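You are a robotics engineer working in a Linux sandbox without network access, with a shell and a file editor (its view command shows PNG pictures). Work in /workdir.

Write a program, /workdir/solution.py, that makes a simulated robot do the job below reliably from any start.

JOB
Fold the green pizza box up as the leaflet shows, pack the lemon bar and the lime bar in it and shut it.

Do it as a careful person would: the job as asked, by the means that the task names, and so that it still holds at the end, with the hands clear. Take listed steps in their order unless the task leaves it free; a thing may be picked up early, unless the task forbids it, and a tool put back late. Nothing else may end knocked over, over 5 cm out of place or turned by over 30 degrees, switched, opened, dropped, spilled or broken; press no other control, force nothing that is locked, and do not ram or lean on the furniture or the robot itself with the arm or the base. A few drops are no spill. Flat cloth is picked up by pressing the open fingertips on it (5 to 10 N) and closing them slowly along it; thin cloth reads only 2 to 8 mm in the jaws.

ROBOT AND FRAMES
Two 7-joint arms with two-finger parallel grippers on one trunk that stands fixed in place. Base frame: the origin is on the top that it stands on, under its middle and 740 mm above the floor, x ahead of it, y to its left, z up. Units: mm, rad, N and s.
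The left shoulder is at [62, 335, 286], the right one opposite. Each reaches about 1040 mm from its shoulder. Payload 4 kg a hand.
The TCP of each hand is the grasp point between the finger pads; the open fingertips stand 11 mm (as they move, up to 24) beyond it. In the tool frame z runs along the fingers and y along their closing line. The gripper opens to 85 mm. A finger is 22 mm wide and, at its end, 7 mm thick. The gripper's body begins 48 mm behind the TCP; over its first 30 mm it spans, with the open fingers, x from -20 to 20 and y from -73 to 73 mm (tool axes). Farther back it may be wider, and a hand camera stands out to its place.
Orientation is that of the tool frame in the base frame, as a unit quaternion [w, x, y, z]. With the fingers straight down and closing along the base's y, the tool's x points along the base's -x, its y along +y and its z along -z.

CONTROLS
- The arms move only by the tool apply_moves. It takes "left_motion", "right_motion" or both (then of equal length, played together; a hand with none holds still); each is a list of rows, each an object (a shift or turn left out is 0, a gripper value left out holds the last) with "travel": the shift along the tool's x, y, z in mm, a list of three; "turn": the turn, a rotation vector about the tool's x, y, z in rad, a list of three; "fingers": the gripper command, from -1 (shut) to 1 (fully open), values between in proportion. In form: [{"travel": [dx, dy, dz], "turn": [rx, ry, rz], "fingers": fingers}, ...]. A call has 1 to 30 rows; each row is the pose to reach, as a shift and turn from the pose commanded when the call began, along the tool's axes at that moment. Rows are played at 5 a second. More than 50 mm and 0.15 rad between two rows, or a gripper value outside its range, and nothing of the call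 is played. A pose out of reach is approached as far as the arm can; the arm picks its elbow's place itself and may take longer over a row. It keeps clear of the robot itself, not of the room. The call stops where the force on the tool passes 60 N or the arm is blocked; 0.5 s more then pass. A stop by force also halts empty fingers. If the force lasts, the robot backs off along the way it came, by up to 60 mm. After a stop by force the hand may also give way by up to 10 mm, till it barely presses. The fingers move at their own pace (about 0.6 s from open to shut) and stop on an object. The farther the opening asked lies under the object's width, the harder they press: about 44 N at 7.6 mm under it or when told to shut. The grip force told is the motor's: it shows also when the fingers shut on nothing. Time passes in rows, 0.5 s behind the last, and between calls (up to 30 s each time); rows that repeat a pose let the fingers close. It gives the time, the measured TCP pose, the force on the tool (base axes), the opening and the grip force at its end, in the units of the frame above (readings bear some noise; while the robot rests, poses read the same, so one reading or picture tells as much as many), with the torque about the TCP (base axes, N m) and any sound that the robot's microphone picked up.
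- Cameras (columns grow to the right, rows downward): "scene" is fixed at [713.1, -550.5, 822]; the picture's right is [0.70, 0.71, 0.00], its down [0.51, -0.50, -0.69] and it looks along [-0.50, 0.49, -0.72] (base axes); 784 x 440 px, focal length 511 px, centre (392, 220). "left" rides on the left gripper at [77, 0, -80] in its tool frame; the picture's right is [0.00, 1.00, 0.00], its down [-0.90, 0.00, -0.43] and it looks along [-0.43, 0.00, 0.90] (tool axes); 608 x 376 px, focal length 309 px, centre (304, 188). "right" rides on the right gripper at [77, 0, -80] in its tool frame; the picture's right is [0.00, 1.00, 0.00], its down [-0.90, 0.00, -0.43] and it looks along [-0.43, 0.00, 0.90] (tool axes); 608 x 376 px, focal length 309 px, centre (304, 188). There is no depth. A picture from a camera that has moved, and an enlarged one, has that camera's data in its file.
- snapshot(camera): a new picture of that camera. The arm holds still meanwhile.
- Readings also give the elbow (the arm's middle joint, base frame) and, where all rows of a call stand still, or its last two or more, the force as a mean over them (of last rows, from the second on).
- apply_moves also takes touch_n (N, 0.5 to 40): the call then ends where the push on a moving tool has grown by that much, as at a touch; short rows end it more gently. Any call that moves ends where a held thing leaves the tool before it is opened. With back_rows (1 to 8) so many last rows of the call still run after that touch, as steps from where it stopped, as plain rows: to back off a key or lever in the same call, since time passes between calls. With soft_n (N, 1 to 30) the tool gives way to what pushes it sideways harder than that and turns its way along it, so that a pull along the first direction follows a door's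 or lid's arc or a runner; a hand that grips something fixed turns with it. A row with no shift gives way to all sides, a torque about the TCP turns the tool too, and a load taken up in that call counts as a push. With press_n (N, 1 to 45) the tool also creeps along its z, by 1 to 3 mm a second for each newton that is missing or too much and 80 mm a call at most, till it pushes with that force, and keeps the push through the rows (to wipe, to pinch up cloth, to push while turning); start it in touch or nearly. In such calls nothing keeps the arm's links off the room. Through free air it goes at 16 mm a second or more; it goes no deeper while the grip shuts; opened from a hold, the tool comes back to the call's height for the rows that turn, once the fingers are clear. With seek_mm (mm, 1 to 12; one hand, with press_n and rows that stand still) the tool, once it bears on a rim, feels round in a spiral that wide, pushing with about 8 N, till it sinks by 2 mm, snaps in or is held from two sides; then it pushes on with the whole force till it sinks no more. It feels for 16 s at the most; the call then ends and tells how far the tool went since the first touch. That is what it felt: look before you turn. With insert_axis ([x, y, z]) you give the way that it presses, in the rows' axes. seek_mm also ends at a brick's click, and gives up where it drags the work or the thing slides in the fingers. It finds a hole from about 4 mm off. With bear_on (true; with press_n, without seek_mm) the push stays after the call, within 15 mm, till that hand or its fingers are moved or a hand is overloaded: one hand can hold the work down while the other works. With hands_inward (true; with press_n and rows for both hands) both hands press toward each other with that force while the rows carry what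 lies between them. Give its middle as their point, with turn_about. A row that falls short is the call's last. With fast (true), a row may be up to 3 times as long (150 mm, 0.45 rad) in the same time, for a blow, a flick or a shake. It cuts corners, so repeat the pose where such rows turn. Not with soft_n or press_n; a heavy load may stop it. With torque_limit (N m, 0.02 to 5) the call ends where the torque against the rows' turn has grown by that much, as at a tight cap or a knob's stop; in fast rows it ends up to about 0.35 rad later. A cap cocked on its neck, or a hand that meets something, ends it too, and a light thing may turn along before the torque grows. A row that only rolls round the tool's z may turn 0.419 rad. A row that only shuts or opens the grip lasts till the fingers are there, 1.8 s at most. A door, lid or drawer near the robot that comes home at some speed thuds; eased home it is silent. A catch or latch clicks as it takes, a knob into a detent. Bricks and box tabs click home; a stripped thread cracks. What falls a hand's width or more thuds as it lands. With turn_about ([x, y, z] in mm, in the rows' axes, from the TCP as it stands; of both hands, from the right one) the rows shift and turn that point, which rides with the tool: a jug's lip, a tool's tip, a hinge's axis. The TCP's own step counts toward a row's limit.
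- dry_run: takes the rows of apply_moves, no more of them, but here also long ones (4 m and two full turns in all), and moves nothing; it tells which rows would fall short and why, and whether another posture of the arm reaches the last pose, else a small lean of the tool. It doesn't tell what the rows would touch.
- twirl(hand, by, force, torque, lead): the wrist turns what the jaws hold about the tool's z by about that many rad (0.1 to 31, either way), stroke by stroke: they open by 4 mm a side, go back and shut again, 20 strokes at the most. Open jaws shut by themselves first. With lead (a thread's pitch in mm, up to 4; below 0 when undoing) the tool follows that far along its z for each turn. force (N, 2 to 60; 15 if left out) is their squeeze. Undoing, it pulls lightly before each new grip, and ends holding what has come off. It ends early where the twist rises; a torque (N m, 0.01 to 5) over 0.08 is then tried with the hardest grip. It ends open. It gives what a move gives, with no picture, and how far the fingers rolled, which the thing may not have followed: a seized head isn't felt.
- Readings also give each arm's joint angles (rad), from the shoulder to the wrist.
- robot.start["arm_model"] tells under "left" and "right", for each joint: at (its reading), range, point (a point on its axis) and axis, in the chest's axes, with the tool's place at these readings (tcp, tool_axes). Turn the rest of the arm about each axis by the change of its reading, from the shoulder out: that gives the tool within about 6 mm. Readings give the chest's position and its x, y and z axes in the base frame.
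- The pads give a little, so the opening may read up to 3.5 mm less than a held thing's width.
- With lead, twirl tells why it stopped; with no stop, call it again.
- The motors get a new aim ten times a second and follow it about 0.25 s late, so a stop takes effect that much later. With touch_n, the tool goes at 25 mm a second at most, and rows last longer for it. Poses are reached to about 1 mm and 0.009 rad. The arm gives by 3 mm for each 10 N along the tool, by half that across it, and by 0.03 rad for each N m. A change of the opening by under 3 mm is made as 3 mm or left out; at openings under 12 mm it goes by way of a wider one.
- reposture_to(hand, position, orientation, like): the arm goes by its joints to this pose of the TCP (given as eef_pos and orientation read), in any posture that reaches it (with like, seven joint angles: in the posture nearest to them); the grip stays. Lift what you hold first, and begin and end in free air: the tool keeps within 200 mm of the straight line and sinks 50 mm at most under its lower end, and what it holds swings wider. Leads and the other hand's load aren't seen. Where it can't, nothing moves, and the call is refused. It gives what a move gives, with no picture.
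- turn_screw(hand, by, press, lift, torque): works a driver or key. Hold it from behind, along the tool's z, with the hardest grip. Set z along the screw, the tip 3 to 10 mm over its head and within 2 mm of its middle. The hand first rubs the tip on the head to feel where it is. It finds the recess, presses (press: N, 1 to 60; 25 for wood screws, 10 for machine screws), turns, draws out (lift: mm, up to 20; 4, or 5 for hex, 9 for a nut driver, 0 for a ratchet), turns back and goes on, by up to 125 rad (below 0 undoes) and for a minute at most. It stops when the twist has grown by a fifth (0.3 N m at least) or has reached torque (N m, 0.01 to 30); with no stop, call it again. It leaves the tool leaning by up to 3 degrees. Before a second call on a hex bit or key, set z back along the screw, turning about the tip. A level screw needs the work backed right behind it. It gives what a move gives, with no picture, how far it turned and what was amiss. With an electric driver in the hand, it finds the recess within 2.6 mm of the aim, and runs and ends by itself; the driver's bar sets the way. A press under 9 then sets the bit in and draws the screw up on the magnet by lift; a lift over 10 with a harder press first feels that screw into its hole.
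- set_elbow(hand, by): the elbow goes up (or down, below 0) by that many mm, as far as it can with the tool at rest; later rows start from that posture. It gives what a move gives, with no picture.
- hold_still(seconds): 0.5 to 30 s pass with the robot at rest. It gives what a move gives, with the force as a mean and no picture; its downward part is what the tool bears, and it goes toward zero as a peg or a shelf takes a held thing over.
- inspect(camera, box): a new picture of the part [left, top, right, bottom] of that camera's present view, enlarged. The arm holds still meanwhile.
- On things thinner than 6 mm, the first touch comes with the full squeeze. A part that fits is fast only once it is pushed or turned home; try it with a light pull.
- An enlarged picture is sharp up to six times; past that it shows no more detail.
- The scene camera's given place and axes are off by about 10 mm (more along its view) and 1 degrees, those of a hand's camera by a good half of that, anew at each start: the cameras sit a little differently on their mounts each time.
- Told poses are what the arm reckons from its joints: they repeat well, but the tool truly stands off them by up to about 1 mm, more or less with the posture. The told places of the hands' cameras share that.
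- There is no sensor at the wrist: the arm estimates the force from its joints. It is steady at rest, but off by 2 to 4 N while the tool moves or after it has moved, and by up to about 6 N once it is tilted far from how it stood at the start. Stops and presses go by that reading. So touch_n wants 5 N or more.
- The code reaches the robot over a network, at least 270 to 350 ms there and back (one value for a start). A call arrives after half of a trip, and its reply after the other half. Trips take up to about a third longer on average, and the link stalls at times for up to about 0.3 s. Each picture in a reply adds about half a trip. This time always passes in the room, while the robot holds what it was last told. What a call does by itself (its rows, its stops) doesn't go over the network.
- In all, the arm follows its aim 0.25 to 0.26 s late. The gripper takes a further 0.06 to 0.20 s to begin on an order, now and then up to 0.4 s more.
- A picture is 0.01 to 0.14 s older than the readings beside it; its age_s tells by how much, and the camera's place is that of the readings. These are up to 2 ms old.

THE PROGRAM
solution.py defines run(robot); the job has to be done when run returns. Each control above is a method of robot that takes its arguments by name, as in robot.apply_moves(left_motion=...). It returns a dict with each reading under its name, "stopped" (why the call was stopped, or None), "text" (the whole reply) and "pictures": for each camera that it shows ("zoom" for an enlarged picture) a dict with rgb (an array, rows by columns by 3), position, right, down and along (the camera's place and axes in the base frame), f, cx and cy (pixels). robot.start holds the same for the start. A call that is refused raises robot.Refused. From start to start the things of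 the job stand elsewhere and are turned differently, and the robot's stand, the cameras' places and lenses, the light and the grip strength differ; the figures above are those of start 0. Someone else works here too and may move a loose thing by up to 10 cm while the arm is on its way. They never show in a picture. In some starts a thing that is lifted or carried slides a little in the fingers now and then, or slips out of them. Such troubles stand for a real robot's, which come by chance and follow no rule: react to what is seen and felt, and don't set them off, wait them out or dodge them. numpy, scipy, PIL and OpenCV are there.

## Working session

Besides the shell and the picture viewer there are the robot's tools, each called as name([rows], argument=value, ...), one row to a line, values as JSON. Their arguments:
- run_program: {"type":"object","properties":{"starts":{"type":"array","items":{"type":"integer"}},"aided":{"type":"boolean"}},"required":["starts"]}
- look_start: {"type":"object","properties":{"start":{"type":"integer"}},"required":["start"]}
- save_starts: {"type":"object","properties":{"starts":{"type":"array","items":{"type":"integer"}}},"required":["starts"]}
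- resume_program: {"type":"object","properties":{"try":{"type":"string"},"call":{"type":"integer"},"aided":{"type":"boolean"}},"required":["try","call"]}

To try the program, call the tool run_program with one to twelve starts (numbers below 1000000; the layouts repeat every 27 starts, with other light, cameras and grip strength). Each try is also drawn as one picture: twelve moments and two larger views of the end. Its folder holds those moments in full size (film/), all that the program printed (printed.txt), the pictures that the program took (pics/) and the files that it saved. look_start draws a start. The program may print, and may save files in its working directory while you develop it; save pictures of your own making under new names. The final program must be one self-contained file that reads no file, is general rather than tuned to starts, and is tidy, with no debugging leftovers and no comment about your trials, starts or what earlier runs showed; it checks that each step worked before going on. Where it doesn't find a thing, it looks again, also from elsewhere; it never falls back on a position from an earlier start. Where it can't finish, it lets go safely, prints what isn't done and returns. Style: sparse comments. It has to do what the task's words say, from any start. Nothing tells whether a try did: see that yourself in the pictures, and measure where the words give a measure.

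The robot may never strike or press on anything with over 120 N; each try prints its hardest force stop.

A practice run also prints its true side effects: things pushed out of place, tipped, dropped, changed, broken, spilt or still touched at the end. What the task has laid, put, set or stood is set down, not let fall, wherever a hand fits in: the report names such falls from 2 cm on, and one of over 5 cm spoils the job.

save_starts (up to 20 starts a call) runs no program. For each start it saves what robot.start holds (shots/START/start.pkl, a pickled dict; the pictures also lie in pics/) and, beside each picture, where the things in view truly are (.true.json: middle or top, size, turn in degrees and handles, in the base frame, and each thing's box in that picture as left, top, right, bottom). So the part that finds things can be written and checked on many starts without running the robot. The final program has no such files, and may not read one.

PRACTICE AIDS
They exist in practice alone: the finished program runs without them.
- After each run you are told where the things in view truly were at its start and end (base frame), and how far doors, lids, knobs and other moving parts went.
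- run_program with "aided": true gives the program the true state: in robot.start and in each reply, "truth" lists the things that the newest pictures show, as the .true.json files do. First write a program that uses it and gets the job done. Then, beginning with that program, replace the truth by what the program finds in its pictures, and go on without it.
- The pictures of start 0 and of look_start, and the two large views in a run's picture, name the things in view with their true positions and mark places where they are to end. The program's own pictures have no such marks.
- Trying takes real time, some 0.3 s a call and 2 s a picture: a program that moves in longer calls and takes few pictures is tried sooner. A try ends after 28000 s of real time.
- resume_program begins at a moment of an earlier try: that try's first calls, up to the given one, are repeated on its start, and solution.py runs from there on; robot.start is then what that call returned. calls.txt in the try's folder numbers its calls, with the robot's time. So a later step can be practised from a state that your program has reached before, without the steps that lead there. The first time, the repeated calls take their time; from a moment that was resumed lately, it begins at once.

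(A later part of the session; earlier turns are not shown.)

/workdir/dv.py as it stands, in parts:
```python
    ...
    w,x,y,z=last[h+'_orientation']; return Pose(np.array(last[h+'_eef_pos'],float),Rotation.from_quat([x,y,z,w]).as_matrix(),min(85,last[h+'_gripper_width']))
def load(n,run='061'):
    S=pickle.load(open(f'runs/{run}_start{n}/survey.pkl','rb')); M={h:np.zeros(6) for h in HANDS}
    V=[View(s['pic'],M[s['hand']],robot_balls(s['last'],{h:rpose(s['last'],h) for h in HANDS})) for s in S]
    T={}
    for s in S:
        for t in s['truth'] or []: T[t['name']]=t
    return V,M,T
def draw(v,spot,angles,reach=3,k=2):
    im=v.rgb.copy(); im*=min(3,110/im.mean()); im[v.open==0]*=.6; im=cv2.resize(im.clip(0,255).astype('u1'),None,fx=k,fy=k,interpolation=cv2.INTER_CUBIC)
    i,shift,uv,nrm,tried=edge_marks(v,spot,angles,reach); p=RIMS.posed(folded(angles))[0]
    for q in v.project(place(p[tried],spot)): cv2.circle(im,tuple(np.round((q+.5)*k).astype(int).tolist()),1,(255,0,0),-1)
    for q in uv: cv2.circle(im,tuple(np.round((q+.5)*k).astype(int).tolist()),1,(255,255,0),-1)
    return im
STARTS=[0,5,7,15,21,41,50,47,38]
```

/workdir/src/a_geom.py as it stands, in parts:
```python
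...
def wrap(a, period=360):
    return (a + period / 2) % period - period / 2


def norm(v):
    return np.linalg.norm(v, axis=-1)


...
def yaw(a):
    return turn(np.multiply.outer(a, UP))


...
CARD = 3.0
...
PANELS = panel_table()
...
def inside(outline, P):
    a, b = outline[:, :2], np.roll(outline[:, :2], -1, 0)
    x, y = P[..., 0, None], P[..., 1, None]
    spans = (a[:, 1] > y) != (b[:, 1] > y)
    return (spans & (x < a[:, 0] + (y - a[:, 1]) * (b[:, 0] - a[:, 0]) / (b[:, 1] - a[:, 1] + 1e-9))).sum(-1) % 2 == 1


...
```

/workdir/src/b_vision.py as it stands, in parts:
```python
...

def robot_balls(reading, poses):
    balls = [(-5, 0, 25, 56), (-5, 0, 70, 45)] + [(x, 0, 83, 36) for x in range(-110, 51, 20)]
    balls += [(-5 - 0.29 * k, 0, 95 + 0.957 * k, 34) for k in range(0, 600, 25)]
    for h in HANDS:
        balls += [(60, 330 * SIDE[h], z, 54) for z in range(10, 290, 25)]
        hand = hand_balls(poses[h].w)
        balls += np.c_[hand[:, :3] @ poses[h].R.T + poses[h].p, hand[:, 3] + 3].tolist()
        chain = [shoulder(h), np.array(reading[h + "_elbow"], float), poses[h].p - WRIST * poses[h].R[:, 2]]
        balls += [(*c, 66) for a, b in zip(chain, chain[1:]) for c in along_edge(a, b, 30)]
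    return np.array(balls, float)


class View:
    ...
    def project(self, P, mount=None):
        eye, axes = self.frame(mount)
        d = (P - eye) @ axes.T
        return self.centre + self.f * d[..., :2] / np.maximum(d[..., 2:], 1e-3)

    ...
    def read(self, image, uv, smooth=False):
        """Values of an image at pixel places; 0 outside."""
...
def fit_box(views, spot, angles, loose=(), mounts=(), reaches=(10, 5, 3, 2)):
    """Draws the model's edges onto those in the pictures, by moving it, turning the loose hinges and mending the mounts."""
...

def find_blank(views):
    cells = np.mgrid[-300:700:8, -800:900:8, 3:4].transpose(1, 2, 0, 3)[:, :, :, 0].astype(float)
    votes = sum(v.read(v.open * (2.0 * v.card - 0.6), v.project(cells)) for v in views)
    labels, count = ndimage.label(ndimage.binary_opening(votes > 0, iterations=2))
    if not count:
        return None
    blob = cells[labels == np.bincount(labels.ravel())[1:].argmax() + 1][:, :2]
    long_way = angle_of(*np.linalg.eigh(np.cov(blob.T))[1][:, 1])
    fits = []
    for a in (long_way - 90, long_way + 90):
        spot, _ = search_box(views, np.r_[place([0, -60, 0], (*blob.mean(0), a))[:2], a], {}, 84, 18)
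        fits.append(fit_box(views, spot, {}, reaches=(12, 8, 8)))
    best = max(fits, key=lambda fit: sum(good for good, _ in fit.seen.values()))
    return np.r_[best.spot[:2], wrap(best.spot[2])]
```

run_program(starts=[1,2,3,4,6,10,16,18,24], aided=true)

```text
start 1: the program ran to its end; ended at 25 s after 16 calls; force stops 0; side effects: none; picture: runs/062_start1/film.png
truly, at the start (base frame, mm): green pizza box middle [100.0, -145.0, 2.0], turned -178.0 degrees; lemon bar middle [177.0, 213.0, 10.0], turned 21.0 degrees; green pizza box inside top [100.0, -147.0, 3.0], turned -178.0 degrees; lime bar middle [53.0, 192.0, 10.0], turned 7.0 degrees; green pizza box left back ear middle [205.0, -249.0, 2.0], turned to 0.0 degrees (shut 90.0, open 0.0); green pizza box left front ear middle [198.0, -34.0, 2.0], turned to -0.0 degrees (shut 90.0, open 0.0); green pizza box left lid wing middle [198.0, -355.0, 2.0], turned to 0.0 degrees (shut 90.0, open 0.0); green pizza box left side middle [202.0, -142.0, 2.0], turned to -0.0 degrees (shut 90.0, open 0.0); green pizza box inner wall middle [95.0, 19.0, 2.0], turned to 0.0 degrees (shut 90.0, open 0.0); green pizza box wall top middle [96.0, -9.0, 2.0], turned to -0.0 degrees (shut 90.0, open 0.0)
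truly, at the end (base frame, mm): green pizza box middle [100.0, -145.0, 2.0], turned -178.0 degrees; lemon bar middle [177.0, 213.0, 10.0], turned 21.0 degrees; green pizza box inside top [100.0, -147.0, 3.0], turned -178.0 degrees; lime bar middle [53.0, 192.0, 10.0], turned 7.0 degrees; green pizza box left lid wing middle [198.0, -355.0, 2.0], turned to 0.0 degrees (shut 90.0, open 0.0); green pizza box lid middle [106.0, -354.0, 2.0], turned to 0.0 degrees (shut 90.0, open 0.0); green pizza box lid flap middle [110.0, -452.0, 2.0], turned to 0.0 degrees (shut 90.0, open 0.0); green pizza box left back ear middle [205.0, -249.0, 2.0], turned to 0.0 degrees (shut 90.0, open 0.0); green pizza box back wall middle [103.0, -252.0, 2.0], turned to -0.0 degrees (shut 90.0, open 0.0); green pizza box right lid wing middle [15.0, -360.0, 2.0], turned to 0.0 degrees (shut 90.0, open 0.0)
truly, parts that move: green pizza box left back ear turns from 90 (shut) to 0 (open) degrees: 0 at the start, 0 to 0 on the way, 0 at the end; green pizza box left front ear turns from 90 (shut) to 0 (open) degrees: -0 at the start, -0 to -0 on the way, -0 at the end; green pizza box left lid wing turns from 90 (shut) to 0 (open) degrees: 0 at the start, 0 to 0 on the way, 0 at the end; green pizza box left side turns from 90 (shut) to 0 (open) degrees: -0 at the start, -0 to -0 on the way, -0 at the end; green pizza box inner wall turns from 90 (shut) to 0 (open) degrees: 0 at the start, 0 to 0 on the way, 0 at the end; green pizza box wall top turns from 90 (shut) to 0 (open) degrees: -0 at the start, -0 to -0 on the way, -0 at the end; green pizza box back wall turns from 90 (shut) to 0 (open) degrees: -0 at the start, -0 to -0 on the way, -0 at the end; green pizza box front wall turns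 from 90 (shut) to 0 (open) degrees: -0 at the start, -0 to -0 on the way, -0 at the end

start 2: the program ran to its end; ended at 37 s after 16 calls; force stops 0; side effects: none; picture: runs/062_start2/film.png
truly, at the start (base frame, mm): green pizza box middle [166.0, 53.0, 2.0], turned -17.0 degrees; lemon bar middle [26.0, -195.0, 10.0], turned 34.0 degrees; green pizza box inside top [166.0, 55.0, 3.0], turned -17.0 degrees; lime bar middle [173.0, -292.0, 10.0], turned -170.0 degrees; leaflet middle [440.0, 133.0, 133.0], turned -93.0 degrees; loaf tin middle [495.0, -280.0, 35.0], turned -84.0 degrees; green pizza box right side middle [264.0, 24.0, 2.0], turned to -0.0 degrees (shut 90.0, open 0.0); green pizza box right back ear middle [294.0, 126.0, 2.0], turned to 0.0 degrees (shut 90.0, open 0.0); green pizza box right front ear middle [233.0, -79.0, 2.0], turned to -0.0 degrees (shut 90.0, open 0.0)
truly, at the end (base frame, mm): green pizza box middle [166.0, 53.0, 2.0], turned -17.0 degrees; lemon bar middle [26.0, -195.0, 10.0], turned 34.0 degrees; green pizza box inside top [166.0, 55.0, 3.0], turned -17.0 degrees; lime bar middle [173.0, -292.0, 10.0], turned -170.0 degrees; green pizza box lid flap middle [254.0, 347.0, 2.0], turned to 0.0 degrees (shut 90.0, open 0.0); green pizza box lid middle [226.0, 254.0, 2.0], turned to 0.0 degrees (shut 90.0, open 0.0); green pizza box left lid wing middle [139.0, 283.0, 2.0], turned to 0.0 degrees (shut 90.0, open 0.0); green pizza box right lid wing middle [314.0, 231.0, 2.0], turned to 0.0 degrees (shut 90.0, open 0.0); leaflet middle [440.0, 133.0, 133.0], turned -93.0 degrees; loaf tin middle [495.0, -280.0, 35.0], turned -84.0 degrees; green pizza box back wall middle [196.0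, 156.0, 2.0], turned to -0.0 degrees (shut 90.0, open 0.0)
truly, parts that move: green pizza box right side turns from 90 (shut) to 0 (open) degrees: -0 at the start, -0 to -0 on the way, -0 at the end; green pizza box right back ear turns from 90 (shut) to 0 (open) degrees: 0 at the start, 0 to 0 on the way, 0 at the end; green pizza box right front ear turns from 90 (shut) to 0 (open) degrees: -0 at the start, -0 to -0 on the way, -0 at the end; green pizza box back wall turns from 90 (shut) to 0 (open) degrees: -0 at the start, -0 to -0 on the way, -0 at the end; green pizza box left back ear turns from 90 (shut) to 0 (open) degrees: 0 at the start, 0 to 0 on the way, 0 at the end; green pizza box lid turns from 90 (shut) to 0 (open) degrees: 0 at the start, 0 to 0 on the way, 0 at the end; green pizza box left lid wing turns from 90 (shut) to 0 (open) degrees: 0 at the start, 0 to 0 on the way, 0 at the end; green pizza box left side turns from 90 (shut) to 0 (open) degrees: -0 at the start, -0 to -0 on the way, -0 at the end

start 3: the program ran to its end; ended at 25 s after 16 calls; force stops 0; side effects: none; picture: runs/062_start3/film.png
truly, at the start (base frame, mm): green pizza box middle [202.0, -124.0, 2.0], turned -158.0 degrees; lemon bar middle [236.0, 179.0, 10.0], turned -165.0 degrees; green pizza box inside top [203.0, -126.0, 3.0], turned -158.0 degrees; lime bar middle [-1.0, 116.0, 10.0], turned -96.0 degrees; green pizza box left back ear middle [337.0, -185.0, 2.0], turned to 0.0 degrees (shut 90.0, open 0.0); green pizza box left lid wing middle [368.0, -287.0, 2.0], turned to 0.0 degrees (shut 90.0, open 0.0); green pizza box left side middle [297.0, -86.0, 2.0], turned to -0.0 degrees (shut 90.0, open 0.0); green pizza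 box back wall middle [243.0, -224.0, 2.0], turned to -0.0 degrees (shut 90.0, open 0.0); green pizza box lid middle [282.0, -318.0, 2.0], turned to -0.0 degrees (shut 90.0, open 0.0); green pizza box lid flap middle [318.0, -408.0, 2.0], turned to 0.0 degrees (shut 90.0, open 0.0); green pizza box left front ear middle [256.0, 14.0, 2.0], turned to -0.0 degrees (shut 90.0, open 0.0); green pizza box right lid wing middle [198.0, -356.0, 2.0], turned to 0.0 degrees (shut 90.0, open 0.0); green pizza box right back ear middle [148.0, -262.0, 2.0], turned to 0.0 degrees (shut 90.0, open 0.0); green pizza box front wall middle [162.0, -25.0, 2.0], turned to -0.0 degrees (shut 90.0, open 0.0)
truly, at the end (base frame, mm): green pizza box middle [202.0, -124.0, 2.0], turned -158.0 degrees; lemon bar middle [236.0, 179.0, 10.0], turned -165.0 degrees; green pizza box inside top [203.0, -126.0, 3.0], turned -158.0 degrees; lime bar middle [-1.0, 116.0, 10.0], turned -96.0 degrees; green pizza box right lid wing middle [198.0, -356.0, 2.0], turned to 0.0 degrees (shut 90.0, open 0.0); green pizza box lid flap middle [318.0, -408.0, 2.0], turned to 0.0 degrees (shut 90.0, open 0.0); green pizza box lid middle [282.0, -318.0, 2.0], turned to -0.0 degrees (shut 90.0, open 0.0); green pizza box left lid wing middle [368.0, -287.0, 2.0], turned to 0.0 degrees (shut 90.0, open 0.0); green pizza box right back ear middle [148.0, -262.0, 2.0], turned to 0.0 degrees (shut 90.0, open 0.0); green pizza box back wall middle [243.0, -224.0, 2.0], turned to -0.0 degrees (shut 90.0, open 0.0); green pizza box left back ear middle [337.0, -185.0, 2.0], turned to 0.0 degrees (shut 90.0, open 0.0)
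truly, parts that move: green pizza box left back ear turns from 90 (shut) to 0 (open) degrees: 0 at the start, 0 to 0 on the way, 0 at the end; green pizza box left lid wing turns from 90 (shut) to 0 (open) degrees: 0 at the start, 0 to 0 on the way, 0 at the end; green pizza box left side turns from 90 (shut) to 0 (open) degrees: -0 at the start, -0 to -0 on the way, -0 at the end; green pizza box back wall turns from 90 (shut) to 0 (open) degrees: -0 at the start, -0 to -0 on the way, -0 at the end; green pizza box lid turns from 90 (shut) to 0 (open) degrees: -0 at the start, -0 to -0 on the way, -0 at the end; green pizza box lid flap turns from 90 (shut) to 0 (open) degrees: 0 at the start, 0 to 0 on the way, 0 at the end; green pizza box left front ear turns from 90 (shut) to 0 (open) degrees: -0 at the start, -0 to -0 on the way, -0 at the end; green pizza box right lid wing turns from 90 (shut) to 0 (open) degrees: 0 at the start, 0 to 0 on the way, 0 at the end

start 4: the program ran to its end; ended at 25 s after 16 calls; force stops 0; side effects: none; picture: runs/062_start4/film.png
truly, at the start (base frame, mm): green pizza box middle [160.0, -157.0, 2.0], turned -169.0 degrees; lemon bar middle [208.0, 263.0, 10.0], turned 161.0 degrees; green pizza box inside top [160.0, -159.0, 3.0], turned -169.0 degrees; lime bar middle [152.0, 138.0, 10.0], turned -118.0 degrees; green pizza box left back ear middle [280.0, -243.0, 2.0], turned to 0.0 degrees (shut 90.0, open 0.0); green pizza box left lid wing middle [290.0, -349.0, 2.0], turned to 0.0 degrees (shut 90.0, open 0.0); green pizza box left side middle [260.0, -138.0, 2.0], turned to -0.0 degrees (shut 90.0, open 0.0); green pizza box left front ear middle [240.0, -33.0, 2.0], turned to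 -0.0 degrees (shut 90.0, open 0.0); green pizza box lid middle [199.0, -363.0, 2.0], turned to 0.0 degrees (shut 90.0, open 0.0); green pizza box back wall middle [180.0, -263.0, 2.0], turned to -0.0 degrees (shut 90.0, open 0.0); green pizza box lid flap middle [218.0, -458.0, 2.0], turned to 0.0 degrees (shut 90.0, open 0.0); green pizza box inner wall middle [129.0, 4.0, 2.0], turned to 0.0 degrees (shut 90.0, open 0.0); green pizza box wall top middle [134.0, -24.0, 2.0], turned to -0.0 degrees (shut 90.0, open 0.0); green pizza box front wall middle [140.0, -52.0, 2.0], turned to -0.0 degrees (shut 90.0, open 0.0); green pizza box right lid wing middle [110.0, -383.0, 2.0], turned to 0.0 degrees (shut 90.0, open 0.0)
truly, at the end (base frame, mm): green pizza box middle [160.0, -157.0, 2.0], turned -169.0 degrees; lemon bar middle [208.0, 263.0, 10.0], turned 161.0 degrees; green pizza box inside top [160.0, -159.0, 3.0], turned -169.0 degrees; lime bar middle [152.0, 138.0, 10.0], turned -118.0 degrees; green pizza box lid middle [199.0, -363.0, 2.0], turned to 0.0 degrees (shut 90.0, open 0.0); green pizza box left lid wing middle [290.0, -349.0, 2.0], turned to 0.0 degrees (shut 90.0, open 0.0); green pizza box lid flap middle [218.0, -458.0, 2.0], turned to 0.0 degrees (shut 90.0, open 0.0); green pizza box right lid wing middle [110.0, -383.0, 2.0], turned to 0.0 degrees (shut 90.0, open 0.0); green pizza box back wall middle [180.0, -263.0, 2.0], turned to -0.0 degrees (shut 90.0, open 0.0); green pizza box left back ear middle [280.0, -243.0, 2.0], turned to 0.0 degrees (shut 90.0, open 0.0); green pizza box right back ear middle [80.0, -281.0, 2.0], turned to 0.0 degrees (shut 90.0, open 0.0)
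truly, parts that move: green pizza box left back ear turns from 90 (shut) to 0 (open) degrees: 0 at the start, 0 to 0 on the way, 0 at the end; green pizza box left lid wing turns from 90 (shut) to 0 (open) degrees: 0 at the start, 0 to 0 on the way, 0 at the end; green pizza box left side turns from 90 (shut) to 0 (open) degrees: -0 at the start, -0 to -0 on the way, -0 at the end; green pizza box left front ear turns from 90 (shut) to 0 (open) degrees: -0 at the start, -0 to -0 on the way, -0 at the end; green pizza box lid turns from 90 (shut) to 0 (open) degrees: 0 at the start, 0 to 0 on the way, 0 at the end; green pizza box back wall turns from 90 (shut) to 0 (open) degrees: -0 at the start, -0 to -0 on the way, -0 at the end; green pizza box lid flap turns from 90 (shut) to 0 (open) degrees: 0 at the start, 0 to 0 on the way, 0 at the end; green pizza box inner wall turns from 90 (shut) to 0 (open) degrees: 0 at the start, 0 to 0 on the way, 0 at the end

start 6: the program ran to its end; ended at 26 s after 16 calls; force stops 0; side effects: none; picture: runs/062_start6/film.png
truly, at the start (base frame, mm): green pizza box middle [189.0, -163.0, 2.0], turned -167.0 degrees; lemon bar middle [156.0, 161.0, 10.0], turned -44.0 degrees; green pizza box inside top [189.0, -165.0, 3.0], turned -167.0 degrees; lime bar middle [27.0, 184.0, 10.0], turned -128.0 degrees; green pizza box left back ear middle [312.0, -245.0, 2.0], turned to 0.0 degrees (shut 90.0, open 0.0); green pizza box left side middle [288.0, -141.0, 2.0], turned to -0.0 degrees (shut 90.0, open 0.0); green pizza box left lid wing middle [325.0, -351.0, 2.0], turned to 0.0 degrees (shut 90.0, open 0.0); green pizza box left front ear middle [265.0, -36.0, 2.0], turned to -0.0 degrees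 (shut 90.0, open 0.0); green pizza box back wall middle [212.0, -268.0, 2.0], turned to -0.0 degrees (shut 90.0, open 0.0); green pizza box lid middle [234.0, -368.0, 2.0], turned to 0.0 degrees (shut 90.0, open 0.0); green pizza box lid flap middle [256.0, -463.0, 2.0], turned to 0.0 degrees (shut 90.0, open 0.0)
truly, at the end (base frame, mm): green pizza box middle [189.0, -163.0, 2.0], turned -167.0 degrees; lemon bar middle [156.0, 161.0, 10.0], turned -44.0 degrees; green pizza box inside top [189.0, -165.0, 3.0], turned -167.0 degrees; lime bar middle [27.0, 184.0, 10.0], turned -128.0 degrees; green pizza box lid middle [234.0, -368.0, 2.0], turned to 0.0 degrees (shut 90.0, open 0.0); green pizza box lid flap middle [256.0, -463.0, 2.0], turned to 0.0 degrees (shut 90.0, open 0.0); green pizza box left lid wing middle [325.0, -351.0, 2.0], turned to 0.0 degrees (shut 90.0, open 0.0); green pizza box right lid wing middle [146.0, -391.0, 2.0], turned to 0.0 degrees (shut 90.0, open 0.0); green pizza box back wall middle [212.0, -268.0, 2.0], turned to -0.0 degrees (shut 90.0, open 0.0); green pizza box left back ear middle [312.0, -245.0, 2.0], turned to 0.0 degrees (shut 90.0, open 0.0); green pizza box right back ear middle [112.0, -290.0, 2.0], turned to 0.0 degrees (shut 90.0, open 0.0)
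truly, parts that move: green pizza box left back ear turns from 90 (shut) to 0 (open) degrees: 0 at the start, 0 to 0 on the way, 0 at the end; green pizza box left side turns from 90 (shut) to 0 (open) degrees: -0 at the start, -0 to -0 on the way, -0 at the end; green pizza box left lid wing turns from 90 (shut) to 0 (open) degrees: 0 at the start, 0 to 0 on the way, 0 at the end; green pizza box left front ear turns from 90 (shut) to 0 (open) degrees: -0 at the start, -0 to -0 on the way, -0 at the end; green pizza box back wall turns from 90 (shut) to 0 (open) degrees: -0 at the start, -0 to -0 on the way, -0 at the end; green pizza box lid turns from 90 (shut) to 0 (open) degrees: 0 at the start, 0 to 0 on the way, 0 at the end; green pizza box lid flap turns from 90 (shut) to 0 (open) degrees: 0 at the start, 0 to 0 on the way, 0 at the end; green pizza box inner wall turns from 90 (shut) to 0 (open) degrees: 0 at the start, 0 to 0 on the way, 0 at the end

start 10: the program ran to its end; ended at 27 s after 16 calls; force stops 0; side effects: none; picture: runs/062_start10/film.png
truly, at the start (base frame, mm): green pizza box middle [206.0, -179.0, 2.0], turned -163.0 degrees; lemon bar middle [149.0, 112.0, 10.0], turned -126.0 degrees; green pizza box inside top [206.0, -180.0, 3.0], turned -163.0 degrees; lime bar middle [20.0, 144.0, 10.0], turned 136.0 degrees; green pizza box left back ear middle [335.0, -250.0, 2.0], turned to 0.0 degrees (shut 90.0, open 0.0); green pizza box left lid wing middle [356.0, -354.0, 2.0], turned to 0.0 degrees (shut 90.0, open 0.0); green pizza box left side middle [303.0, -148.0, 2.0], turned to -0.0 degrees (shut 90.0, open 0.0); green pizza box back wall middle [237.0, -281.0, 2.0], turned to -0.0 degrees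 (shut 90.0, open 0.0); green pizza box lid middle [268.0, -378.0, 2.0], turned to -0.0 degrees (shut 90.0, open 0.0); green pizza box lid flap middle [296.0, -471.0, 2.0], turned to 0.0 degrees (shut 90.0, open 0.0); green pizza box left front ear middle [271.0, -46.0, 2.0], turned to -0.0 degrees (shut 90.0, open 0.0); green pizza box right lid wing middle [181.0, -409.0, 2.0], turned to 0.0 degrees (shut 90.0, open 0.0); green pizza box right back ear middle [140.0, -311.0, 2.0], turned to 0.0 degrees (shut 90.0, open 0.0); green pizza box front wall middle [174.0, -76.0, 2.0], turned to -0.0 degrees (shut 90.0, open 0.0)
truly, at the end (base frame, mm): green pizza box middle [206.0, -179.0, 2.0], turned -163.0 degrees; lemon bar middle [149.0, 112.0, 10.0], turned -126.0 degrees; green pizza box inside top [206.0, -180.0, 3.0], turned -163.0 degrees; lime bar middle [20.0, 144.0, 10.0], turned 136.0 degrees; green pizza box lid middle [268.0, -378.0, 2.0], turned to -0.0 degrees (shut 90.0, open 0.0); green pizza box right lid wing middle [181.0, -409.0, 2.0], turned to 0.0 degrees (shut 90.0, open 0.0); green pizza box lid flap middle [296.0, -471.0, 2.0], turned to 0.0 degrees (shut 90.0, open 0.0); green pizza box left lid wing middle [356.0, -354.0, 2.0], turned to 0.0 degrees (shut 90.0, open 0.0); green pizza box back wall middle [237.0, -281.0, 2.0], turned to -0.0 degrees (shut 90.0, open 0.0); green pizza box right back ear middle [140.0, -311.0, 2.0], turned to 0.0 degrees (shut 90.0, open 0.0); green pizza box left back ear middle [335.0, -250.0, 2.0], turned to 0.0 degrees (shut 90.0, open 0.0); green pizza box right side middle [108.0, -209.0, 2.0], turned to -0.0 degrees (shut 90.0, open 0.0)
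truly, parts that move: green pizza box left back ear turns from 90 (shut) to 0 (open) degrees: 0 at the start, 0 to 0 on the way, 0 at the end; green pizza box left lid wing turns from 90 (shut) to 0 (open) degrees: 0 at the start, 0 to 0 on the way, 0 at the end; green pizza box left side turns from 90 (shut) to 0 (open) degrees: -0 at the start, -0 to -0 on the way, -0 at the end; green pizza box back wall turns from 90 (shut) to 0 (open) degrees: -0 at the start, -0 to -0 on the way, -0 at the end; green pizza box lid turns from 90 (shut) to 0 (open) degrees: -0 at the start, -0 to -0 on the way, -0 at the end; green pizza box lid flap turns from 90 (shut) to 0 (open) degrees: 0 at the start, 0 to 0 on the way, 0 at the end; green pizza box left front ear turns from 90 (shut) to 0 (open) degrees: -0 at the start, -0 to -0 on the way, -0 at the end; green pizza box right lid wing turns from 90 (shut) to 0 (open) degrees: 0 at the start, 0 to 0 on the way, 0 at the end

start 16: the program ran to its end; ended at 38 s after 16 calls; force stops 0; side effects: none; picture: runs/062_start16/film.png
truly, at the start (base frame, mm): green pizza box middle [48.0, 151.0, 2.0], turned 2.0 degrees; lemon bar middle [58.0, -177.0, 10.0], turned 4.0 degrees; green pizza box inside top [48.0, 152.0, 3.0], turned 2.0 degrees; lime bar middle [263.0, -208.0, 10.0], turned -58.0 degrees; loaf tin middle [445.0, -230.0, 35.0], turned -84.0 degrees; leaflet middle [357.0, 196.0, 133.0], turned -87.0 degrees; green pizza box right side middle [151.0, 154.0, 2.0], turned to -0.0 degrees (shut 90.0, open 0.0); green pizza box right front ear middle [154.0, 46.0, 2.0], turned to -0.0 degrees (shut 90.0, open 0.0)
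truly, at the end (base frame, mm): green pizza box middle [48.0, 151.0, 2.0], turned 2.0 degrees; lemon bar middle [58.0, -177.0, 10.0], turned 4.0 degrees; green pizza box inside top [48.0, 152.0, 3.0], turned 2.0 degrees; lime bar middle [263.0, -208.0, 10.0], turned -58.0 degrees; leaflet middle [357.0, 196.0, 133.0], turned -87.0 degrees; green pizza box right lid wing middle [133.0, 366.0, 2.0], turned to 0.0 degrees (shut 90.0, open 0.0); green pizza box right back ear middle [147.0, 261.0, 2.0], turned to 0.0 degrees (shut 90.0, open 0.0); green pizza box lid middle [42.0, 360.0, 2.0], turned to 0.0 degrees (shut 90.0, open 0.0); loaf tin middle [445.0, -230.0, 35.0], turned -84.0 degrees; green pizza box lid flap middle [38.0, 457.0, 2.0], turned to 0.0 degrees (shut 90.0, open 0.0); green pizza box back wall middle [45.0, 258.0, 2.0], turned to -0.0 degrees (shut 90.0, open 0.0)
truly, parts that move: green pizza box right side turns from 90 (shut) to 0 (open) degrees: -0 at the start, -0 to -0 on the way, -0 at the end; green pizza box right front ear turns from 90 (shut) to 0 (open) degrees: -0 at the start, -0 to -0 on the way, -0 at the end; green pizza box back wall turns from 90 (shut) to 0 (open) degrees: -0 at the start, -0 to -0 on the way, -0 at the end; green pizza box front wall turns from 90 (shut) to 0 (open) degrees: -0 at the start, -0 to -0 on the way, -0 at the end; green pizza box right lid wing turns from 90 (shut) to 0 (open) degrees: 0 at the start, 0 to 0 on the way, 0 at the end; green pizza box wall top turns from 90 (shut) to 0 (open) degrees: -0 at the start, -0 to -0 on the way, -0 at the end; green pizza box inner wall turns from 90 (shut) to 0 (open) degrees: 0 at the start, 0 to 0 on the way, 0 at the end; green pizza box right back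 ear turns from 90 (shut) to 0 (open) degrees: 0 at the start, 0 to 0 on the way, 0 at the end

start 18: the program ran to its end; ended at 36 s after 16 calls; force stops 0; side effects: none; picture: runs/062_start18/film.png
truly, at the start (base frame, mm): green pizza box middle [167.0, 1.0, 2.0], turned 12.0 degrees; lemon bar middle [-5.0, -216.0, 10.0], turned -19.0 degrees; green pizza box inside top [167.0, 2.0, 3.0], turned 12.0 degrees; lime bar middle [181.0, -254.0, 10.0], turned -12.0 degrees; green pizza box right front ear middle [289.0, -84.0, 2.0], turned to -0.0 degrees (shut 90.0, open 0.0); green pizza box right side middle [268.0, 21.0, 2.0], turned to -0.0 degrees (shut 90.0, open 0.0); leaflet middle [440.0, 198.0, 133.0], turned -100.0 degrees; green pizza box front wall middle [189.0, -104.0, 2.0], turned to -0.0 degrees (shut 90.0, open 0.0); green pizza box wall top middle [195.0, -133.0, 2.0], turned to -0.0 degrees (shut 90.0, open 0.0); green pizza box inner wall middle [200.0, -161.0, 2.0], turned to 0.0 degrees (shut 90.0, open 0.0); green pizza box right back ear middle [246.0, 126.0, 2.0], turned to 0.0 degrees (shut 90.0, open 0.0); loaf tin middle [495.0, -280.0, 35.0], turned -84.0 degrees; green pizza box back wall middle [146.0, 106.0, 2.0], turned to -0.0 degrees (shut 90.0, open 0.0); green pizza box left front ear middle [89.0, -125.0, 2.0], turned to -0.0 degrees (shut 90.0, open 0.0); green pizza box left side middle [67.0, -20.0, 2.0], turned to -0.0 degrees (shut 90.0, open 0.0); green pizza box right lid wing middle [215.0, 227.0, 2.0], turned to 0.0 degrees (shut 90.0, open 0.0)
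truly, at the end (base frame, mm): green pizza box middle [167.0, 1.0, 2.0], turned 12.0 degrees; lemon bar middle [-5.0, -216.0, 10.0], turned -19.0 degrees; green pizza box inside top [167.0, 2.0, 3.0], turned 12.0 degrees; lime bar middle [181.0, -254.0, 10.0], turned -12.0 degrees; leaflet middle [440.0, 198.0, 133.0], turned -100.0 degrees; green pizza box right lid wing middle [215.0, 227.0, 2.0], turned to 0.0 degrees (shut 90.0, open 0.0); green pizza box lid flap middle [106.0, 301.0, 2.0], turned to 0.0 degrees (shut 90.0, open 0.0); green pizza box lid middle [125.0, 206.0, 2.0], turned to 0.0 degrees (shut 90.0, open 0.0); loaf tin middle [495.0, -280.0, 35.0], turned -84.0 degrees; green pizza box inner wall middle [200.0, -161.0, 2.0], turned to 0.0 degrees (shut 90.0, open 0.0)
truly, parts that move: green pizza box right front ear turns from 90 (shut) to 0 (open) degrees: -0 at the start, -0 to -0 on the way, -0 at the end; green pizza box right side turns from 90 (shut) to 0 (open) degrees: -0 at the start, -0 to -0 on the way, -0 at the end; green pizza box front wall turns from 90 (shut) to 0 (open) degrees: -0 at the start, -0 to -0 on the way, -0 at the end; green pizza box wall top turns from 90 (shut) to 0 (open) degrees: -0 at the start, -0 to -0 on the way, -0 at the end; green pizza box inner wall turns from 90 (shut) to 0 (open) degrees: 0 at the start, 0 to 0 on the way, 0 at the end; green pizza box right back ear turns from 90 (shut) to 0 (open) degrees: 0 at the start, 0 to 0 on the way, 0 at the end; green pizza box back wall turns from 90 (shut) to 0 (open) degrees: -0 at the start, -0 to -0 on the way, -0 at the end; green pizza box left front ear turns from 90 (shut) to 0 (open) degrees: -0 at the start, -0 to -0 on the way, -0 at the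 end

start 24: the program ran to its end; ended at 26 s after 16 calls; force stops 0; side effects: none; picture: runs/062_start24/film.png
truly, at the start (base frame, mm): green pizza box middle [232.0, -163.0, 2.0], turned 179.0 degrees; lemon bar middle [255.0, 114.0, 10.0], turned 42.0 degrees; green pizza box inside top [232.0, -165.0, 3.0], turned 179.0 degrees; lime bar middle [124.0, 127.0, 10.0], turned -9.0 degrees; green pizza box left back ear middle [333.0, -271.0, 2.0], turned to 0.0 degrees (shut 90.0, open 0.0); green pizza box left lid wing middle [321.0, -377.0, 2.0], turned to 0.0 degrees (shut 90.0, open 0.0); green pizza box left side middle [334.0, -164.0, 2.0], turned to -0.0 degrees (shut 90.0, open 0.0); green pizza box left front ear middle [335.0, -57.0, 2.0], turned to -0.0 degrees (shut 90.0, open 0.0); green pizza box back wall middle [231.0, -270.0, 2.0], turned to -0.0 degrees (shut 90.0, open 0.0); green pizza box lid middle [230.0, -372.0, 2.0], turned to 0.0 degrees (shut 90.0, open 0.0); green pizza box inner wall middle [234.0, 2.0, 2.0], turned to 0.0 degrees (shut 90.0, open 0.0); green pizza box wall top middle [234.0, -27.0, 2.0], turned to -0.0 degrees (shut 90.0, open 0.0); green pizza box front wall middle [233.0, -56.0, 2.0], turned to -0.0 degrees (shut 90.0, open 0.0); green pizza box lid flap middle [229.0, -470.0, 2.0], turned to 0.0 degrees (shut 90.0, open 0.0)
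truly, at the end (base frame, mm): green pizza box middle [232.0, -163.0, 2.0], turned 179.0 degrees; lemon bar middle [255.0, 114.0, 10.0], turned 42.0 degrees; green pizza box inside top [232.0, -165.0, 3.0], turned 179.0 degrees; lime bar middle [124.0, 127.0, 10.0], turned -9.0 degrees; green pizza box lid middle [230.0, -372.0, 2.0], turned to 0.0 degrees (shut 90.0, open 0.0); green pizza box left lid wing middle [321.0, -377.0, 2.0], turned to 0.0 degrees (shut 90.0, open 0.0); green pizza box lid flap middle [229.0, -470.0, 2.0], turned to 0.0 degrees (shut 90.0, open 0.0); green pizza box right lid wing middle [138.0, -375.0, 2.0], turned to 0.0 degrees (shut 90.0, open 0.0); green pizza box back wall middle [231.0, -270.0, 2.0], turned to -0.0 degrees (shut 90.0, open 0.0); green pizza box left back ear middle [333.0, -271.0, 2.0], turned to 0.0 degrees (shut 90.0, open 0.0); green pizza box right back ear middle [129.0, -269.0, 2.0], turned to 0.0 degrees (shut 90.0, open 0.0); green pizza box left side middle [334.0, -164.0, 2.0], turned to -0.0 degrees (shut 90.0, open 0.0)
truly, parts that move: green pizza box left back ear turns from 90 (shut) to 0 (open) degrees: 0 at the start, 0 to 0 on the way, 0 at the end; green pizza box left lid wing turns from 90 (shut) to 0 (open) degrees: 0 at the start, 0 to 0 on the way, 0 at the end; green pizza box left side turns from 90 (shut) to 0 (open) degrees: -0 at the start, -0 to -0 on the way, -0 at the end; green pizza box left front ear turns from 90 (shut) to 0 (open) degrees: -0 at the start, -0 to -0 on the way, -0 at the end; green pizza box back wall turns from 90 (shut) to 0 (open) degrees: -0 at the start, -0 to -0 on the way, -0 at the end; green pizza box lid turns from 90 (shut) to 0 (open) degrees: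 0 at the start, 0 to 0 on the way, 0 at the end; green pizza box inner wall turns from 90 (shut) to 0 (open) degrees: 0 at the start, 0 to 0 on the way, 0 at the end; green pizza box wall top turns from 90 (shut) to 0 (open) degrees: -0 at the start, -0 to -0 on the way, -0 at the end
```

```bash
cd /workdir; cut -c1-200 runs/062_start2/log.txt | head -9; cut -c1-200 runs/062_start24/log.txt | head -7;  tail -5 runs/062_start24/log.txt | cut -c1-300
python - <<'E'
import re
s=open('dv.py').read()
s=s.replace("def load(n,run='061'):\n    S=pickle.load(open(f'runs/{run}_start{n}/survey.pkl','rb'))","def load(n):\n    S=pickle.load(open(sorted(glob.glob(f'runs/06[12]_start{n}/survey.pkl'))[-1],'rb'))")
s=s.replace("STARTS=[0,5,7,15,21,41,50,47,38]","STARTS=[0,1,2,3,4,5,6,7,10,38,41,15,16,18,47,21,50,24]")
open('dv.py','w').write(s)
s=open('src/b_vision.py').read()
i=s.index('def find_blank')
s=s[:i]+'''def ground_cells(z, cell):
    return np.mgrid[AREA[0]:AREA[2]:cell, AREA[1]:AREA[3]:cell, z:z + 1].transpose(1, 2, 0, 3)[:, :, :, 0].astype(float)


def evidence(views, mask, points):
    """From -1 to 1: how many of the views that see each point find it in their mask."""
    seen, hits = (sum(v.read(v.open * k(v), v.project(points)).astype(float) for v in views) for k in (lambda v: 1, mask))
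    return (2 * hits - seen) / np.maximum(seen, 1)


def best_matches(signs, cells, shape, size, turns):
    """Score and spot, for each turn, where a shape covers the most signs and leaves the fewest around it."""
    cell = norm(cells[0, 1] - cells[0, 0])
    n = int(size / cell)
    grid = np.moveaxis(np.mgrid[-n:n + 1, -n:n + 1, 0:1][..., 0] * cell, 0, -1)
    matches = []
    for a in turns:
        within = shape(grid @ yaw(a))
        kernel = 2.0 * within - ndimage.binary_dilation(within, iterations=3)
        score = cv2.filter2D(signs, -1, kernel, borderType=cv2.BORDER_CONSTANT) / abs(kernel).sum()
        k = np.unravel_index(score.argmax(), score.shape)
        matches.append((score[k], np.r_[cells[k][:2], a]))
    return sorted(matches, key=lambda match: -match[0])


def find_blank(views):
    cells = ground_cells(CARD, 8)
    shape = lambda P: np.any([inside(outline, P) for _, outline in PANELS.values()], 0)
    matches = best_matches(evidence(views, lambda v: v.card, cells), cells, shape, 360, range(-180, 180, 5))
    rival = next(m for m in matches if abs(wrap(m[1][2] - matches[0][1][2])) > 90)
    fits = [fit_box(views, spot, {}, reaches=(12, 8, 8)) for score, spot in (matches[0], rival) if score > 0.4]
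    return max(fits, key=lambda fit: sum(good for good, _ in fit.seen.values())).spot if fits else None
'''
s=s.replace('''def robot_balls(''','''AREA = (-320, -800, 720, 960)


def robot_balls(''')
open('src/b_vision.py','w').write(s)
E
cat > t1.py <<'E'
exec(open('dv.py').read())
res={}
for n in STARTS:
    V,M,T=load(n); t=time.time(); s=find_blank(V[:8]); t1=time.time()-t
    b=T['green pizza box']; tr=np.r_[b['centre'][:2],b['yaw']]
    f=fit_box(V[:8],s,{},mounts=list(M.values()),reaches=(12,8,5,3,2,2)); e8=f.spot-tr; e8[2]=wrap(e8[2])
    print(n,f'{t1:.1f} {time.time()-t-t1:.1f}',e8,round(f.share,2),round(f.doubt,2),M['left'],M['right'])
    res[n]=(f.spot,M)
pickle.dump(res,open('cal.pkl','wb'))
E
python t1.py
```

```text
[array([543.5, -10.8, 342.5]), array([ 433.8, -453.3,  405.8])]
v0 t21 elbow err [2. 1.] q [0.469, -0.052, -0.065, 1.724, -0.236, 1.85, 2.588] model [ 0.56 -0.05  0.    1.73  0.    1.85  2.58] err [[0.0, -0.3, 0.1], [0.2, -0.1, -0.3]]
v1 t25 elbow err [4. 6.] q [0.195, 0.059, 0.18, 1.552, -0.456, 1.529, 1.569] model [0.05 0.06 0.   1.55 0.   1.51 1.52] err [[0.8, 0.9, -0.4], [0.3, -0.3, 0.0]]
v2 t29 elbow err [107. 104.] q [0.237, -0.393, -0.382, 2.066, 0.131, 1.077, -0.665] model [ 0.94 -0.35  0.    2.07  0.    1.14 -0.94] err [[0.2, 0.6, -0.8], [-0.1, -0.3, -0.5]]
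v3 t34 elbow err [82. 84.] q [-0.323, -0.297, -0.442, 1.948, 0.319, 1.513, -1.696] model [ 0.37 -0.26  0.    1.96  0.    1.62 -1.94] err [[-0.6, 0.2, -0.7], [-0.1, 0.1, -0.1]]
elbow t36 elbow err [82. 84.] q [-0.321, -0.297, -0.442, 1.948, 0.319, 1.513, -1.696] model [ 0.37 -0.26  0.    1.96  0.    1.62 -1.94] err [[-0.6, 0.1, -0.5], [-0.2, 0.2, -0.1]]
elbow t37 elbow err [82. 84.] q [-0.321, -0.297, -0.442, 1.948, 0.319, 1.513, -1.696] model [ 0.37 -0.26  0.    1.96  0.    1.62 -1.94] err [[-0.6, -0.0, -0.5], [-0.2, 0.2, -0.1]]
time: 36.8
left_eef_pos: [249.4, 395.1, 374.1]
[array([448.2, 100.5, 408.6]), array([ 459.2, -290.8,  399.2])]
v0 t9 elbow err [3. 1.] q [0.424, -0.052, -0.106, 1.724, -0.236, 1.852, 2.595] model [ 0.56 -0.05  0.    1.73  0.    1.85  2.58] err [[-0.2, 0.4, 0.1], [-0.1, 0.6, 0.1]]
v1 t13 elbow err [3. 5.] q [0.157, 0.061, 0.138, 1.55, -0.456, 1.529, 1.569] model [0.05 0.06 0.   1.55 0.   1.51 1.52] err [[0.3, 0.1, -0.4], [0.5, -0.6, -0.4]]
v2 t18 elbow err [130. 109.] q [0.113, -0.417, -0.438, 2.07, 0.068, 1.065, -0.576] model [ 0.94 -0.35  0.    2.07  0.    1.14 -0.94] err [[0.5, 0.3, -0.8], [-0.3, -0.3, -0.3]]
v3 t22 elbow err [112.  86.] q [-0.525, -0.33, -0.56, 1.943, 0.276, 1.487, -1.607] model [ 0.37 -0.26  0.    1.96  0.    1.62 -1.94] err [[-0.2, -0.5, 0.2], [-0.2, -0.5, 0.0]]
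elbow t25 elbow err [71. 85.] q [-0.243, -0.286, -0.398, 1.948, 0.337, 1.527, -1.733] model [ 0.37 -0.26  0.    1.96  0.    1.62 -1.94] err [[-0.2, -0.4, 0.1], [-0.2, -0.2, -0.1]]
elbow t26 elbow err [72. 85.] q [-0.244, -0.286, -0.398, 1.948, 0.337, 1.527, -1.733] model [ 0.37 -0.26  0.    1.96  0.    1.62 -1.94] err [[-0.2, -0.4, 0.2], [-0.2, -0.2, -0.1]]
right_joint angles: [-0.342, -0.304, -0.454, 1.948, 0.318, 1.508, -1.684]
right_elbow: [-62.9, -293.0, 687.0]
right hand out of reach, approached as far as the arm can: row 1
chest position: [0.0, -0.0, 285.6]
chest axes: [[1.0, 0.0, 0.0], [0.0, 1.0, 0.0], [0.0, 0.0, 1.0]]
0 1.5 1.0 [ 2.21 -0.31 -0.31] 0.58 0.65 [ 1.41  1.58  8.18  0.23 -0.25 -0.24] [ 1.61 -4.43 -4.61 -0.65  0.19  0.15]
1 1.6 0.9 [ 0.15 -0.84 -0.1 ] 0.51 0.87 [ 5.9  -0.77 -6.66 -0.13 -0.22 -0.07] [ 2.73  2.56 -4.68  0.16 -0.05 -0.09]
2 1.5 0.8 [-0.37 -1.19  0.22] 0.5 0.72 [ 1.71 -1.37  2.06 -0.09 -0.5  -0.25] [ 3.52 -3.96 14.96 -0.32  0.07  0.27]
3 1.6 1.0 [ 0.65 -0.48  0.15] 0.57 0.54 [-2.86  1.21 -2.76 -0.05  0.42 -0.16] [ 2.35  0.9   3.78 -0.11  0.45  0.27]
4 1.6 0.9 [ 0.67  0.53 -0.21] 0.6 0.66 [-5.11  0.52  0.47 -0.04 -0.02 -0.02] [-3.16  1.31  1.56  0.15  0.22 -0.23]
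5 1.5 0.8 [ 0.95  1.13 -0.33] 0.56 1.14 [-5.35 -1.76 -3.97 -0.45  0.69  0.1 ] [ 0.4   3.54 -3.98  0.22 -0.2  -1.12]
6 1.5 1.0 [-0.01 -1.64 -0.45] 0.5 0.67 [  0.17  -0.13 -13.15   0.24   0.11   0.24] [ 2.72  1.82  6.65 -0.14 -0.57 -0.09]
7 1.6 0.9 [  16.54 -136.23  178.03] 0.09 1.92 [-0.22  1.12 -0.75  0.07 -0.06  0.03] [-0.49 -0.27 -1.51  0.04  0.07 -0.13]
10 1.5 0.8 [0.64 1.36 0.08] 0.54 0.6 [ 2.5   0.93  0.05  0.18  0.01 -0.25] [ 0.14 -0.06 13.42 -0.08  0.    0.  ]
38 1.6 0.9 [0.78 0.45 0.2 ] 0.6 0.63 [-1.68  1.07  3.53  0.06  0.08  0.02] [-3.35  2.05 -5.31  0.27  0.72  0.06]
41 1.4 0.7 [ 0.53  0.27 -0.27] 0.55 0.68 [-0.93  1.68 -8.37  0.09  0.34 -0.31] [ 0.33 -1.29  7.62 -0.36  0.16  0.  ]
15 1.4 0.9 [-0.14 -1.44 -0.31] 0.57 0.6 [ 2.06 -8.09 -7.15 -0.62 -0.33 -0.12] [-0.41 -1.84 -1.68  0.21 -0.31 -0.  ]
16 1.6 0.9 [ 0.15 -0.16 -0.03] 0.5 1.1 [-1.33  4.85 -1.24  0.49 -0.49 -0.01] [ 1.4   1.78 -7.38  0.01 -0.4   0.27]
18 1.6 0.8 [-0.09  1.42 -0.59] 0.56 0.71 [ 2.15 -1.19  3.47 -0.09  0.49 -0.3 ] [-1.31 -3.18 11.62 -0.3   0.16  0.01]
47 1.6 0.9 [ 0.12  0.33 -0.07] 0.62 0.86 [ 0.51 -3.36  8.16 -0.15 -0.19  0.02] [-3.15  3.    5.38 -0.07  0.23  0.37]
21 1.6 0.9 [-0.58 -0.01 -0.32] 0.48 0.6 [ 1.23  2.64  6.95  0.2  -0.31  0.45] [ 0.21  5.95 -1.57  0.48 -0.04  0.2 ]
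50 1.5 0.9 [ 0.82 -1.89 -0.39] 0.46 0.83 [ 1.39 -1.85  4.44  0.11 -0.04  0.08] [ 2.67  2.32  3.51 -0.2   0.12  0.03]
24 1.6 0.9 [ 0.59 -1.18  0.5 ] 0.55 0.55 [-2.24 -0.29 -5.88  0.13 -0.21  0.09] [0.38 2.74 1.04 0.16 0.12 0.74]
```

```bash
cd /workdir; python - <<'E'
exec(open('dv.py').read())
C=pickle.load(open('cal.pkl','rb'))
V,M,T=load(7)
a=[np.hstack([v.rgb.astype('u1'),np.dstack([v.card*255,v.open*128,v.card*0]).astype('u1')]) for v in V[:2]]
V,M,T=load(4); s,MM=C[4]
for h in M: M[h][:]=MM[h]
b=draw(V[1],s,{},3,4)[200:1150,500:2000]
a=np.vstack(a); a=cv2.resize(a,(b.shape[1],int(a.shape[0]*b.shape[1]/a.shape[1])))
cv2.imwrite('v/m.png',np.vstack([a,b])[...,::-1])
E
```

```text
(no output)
```

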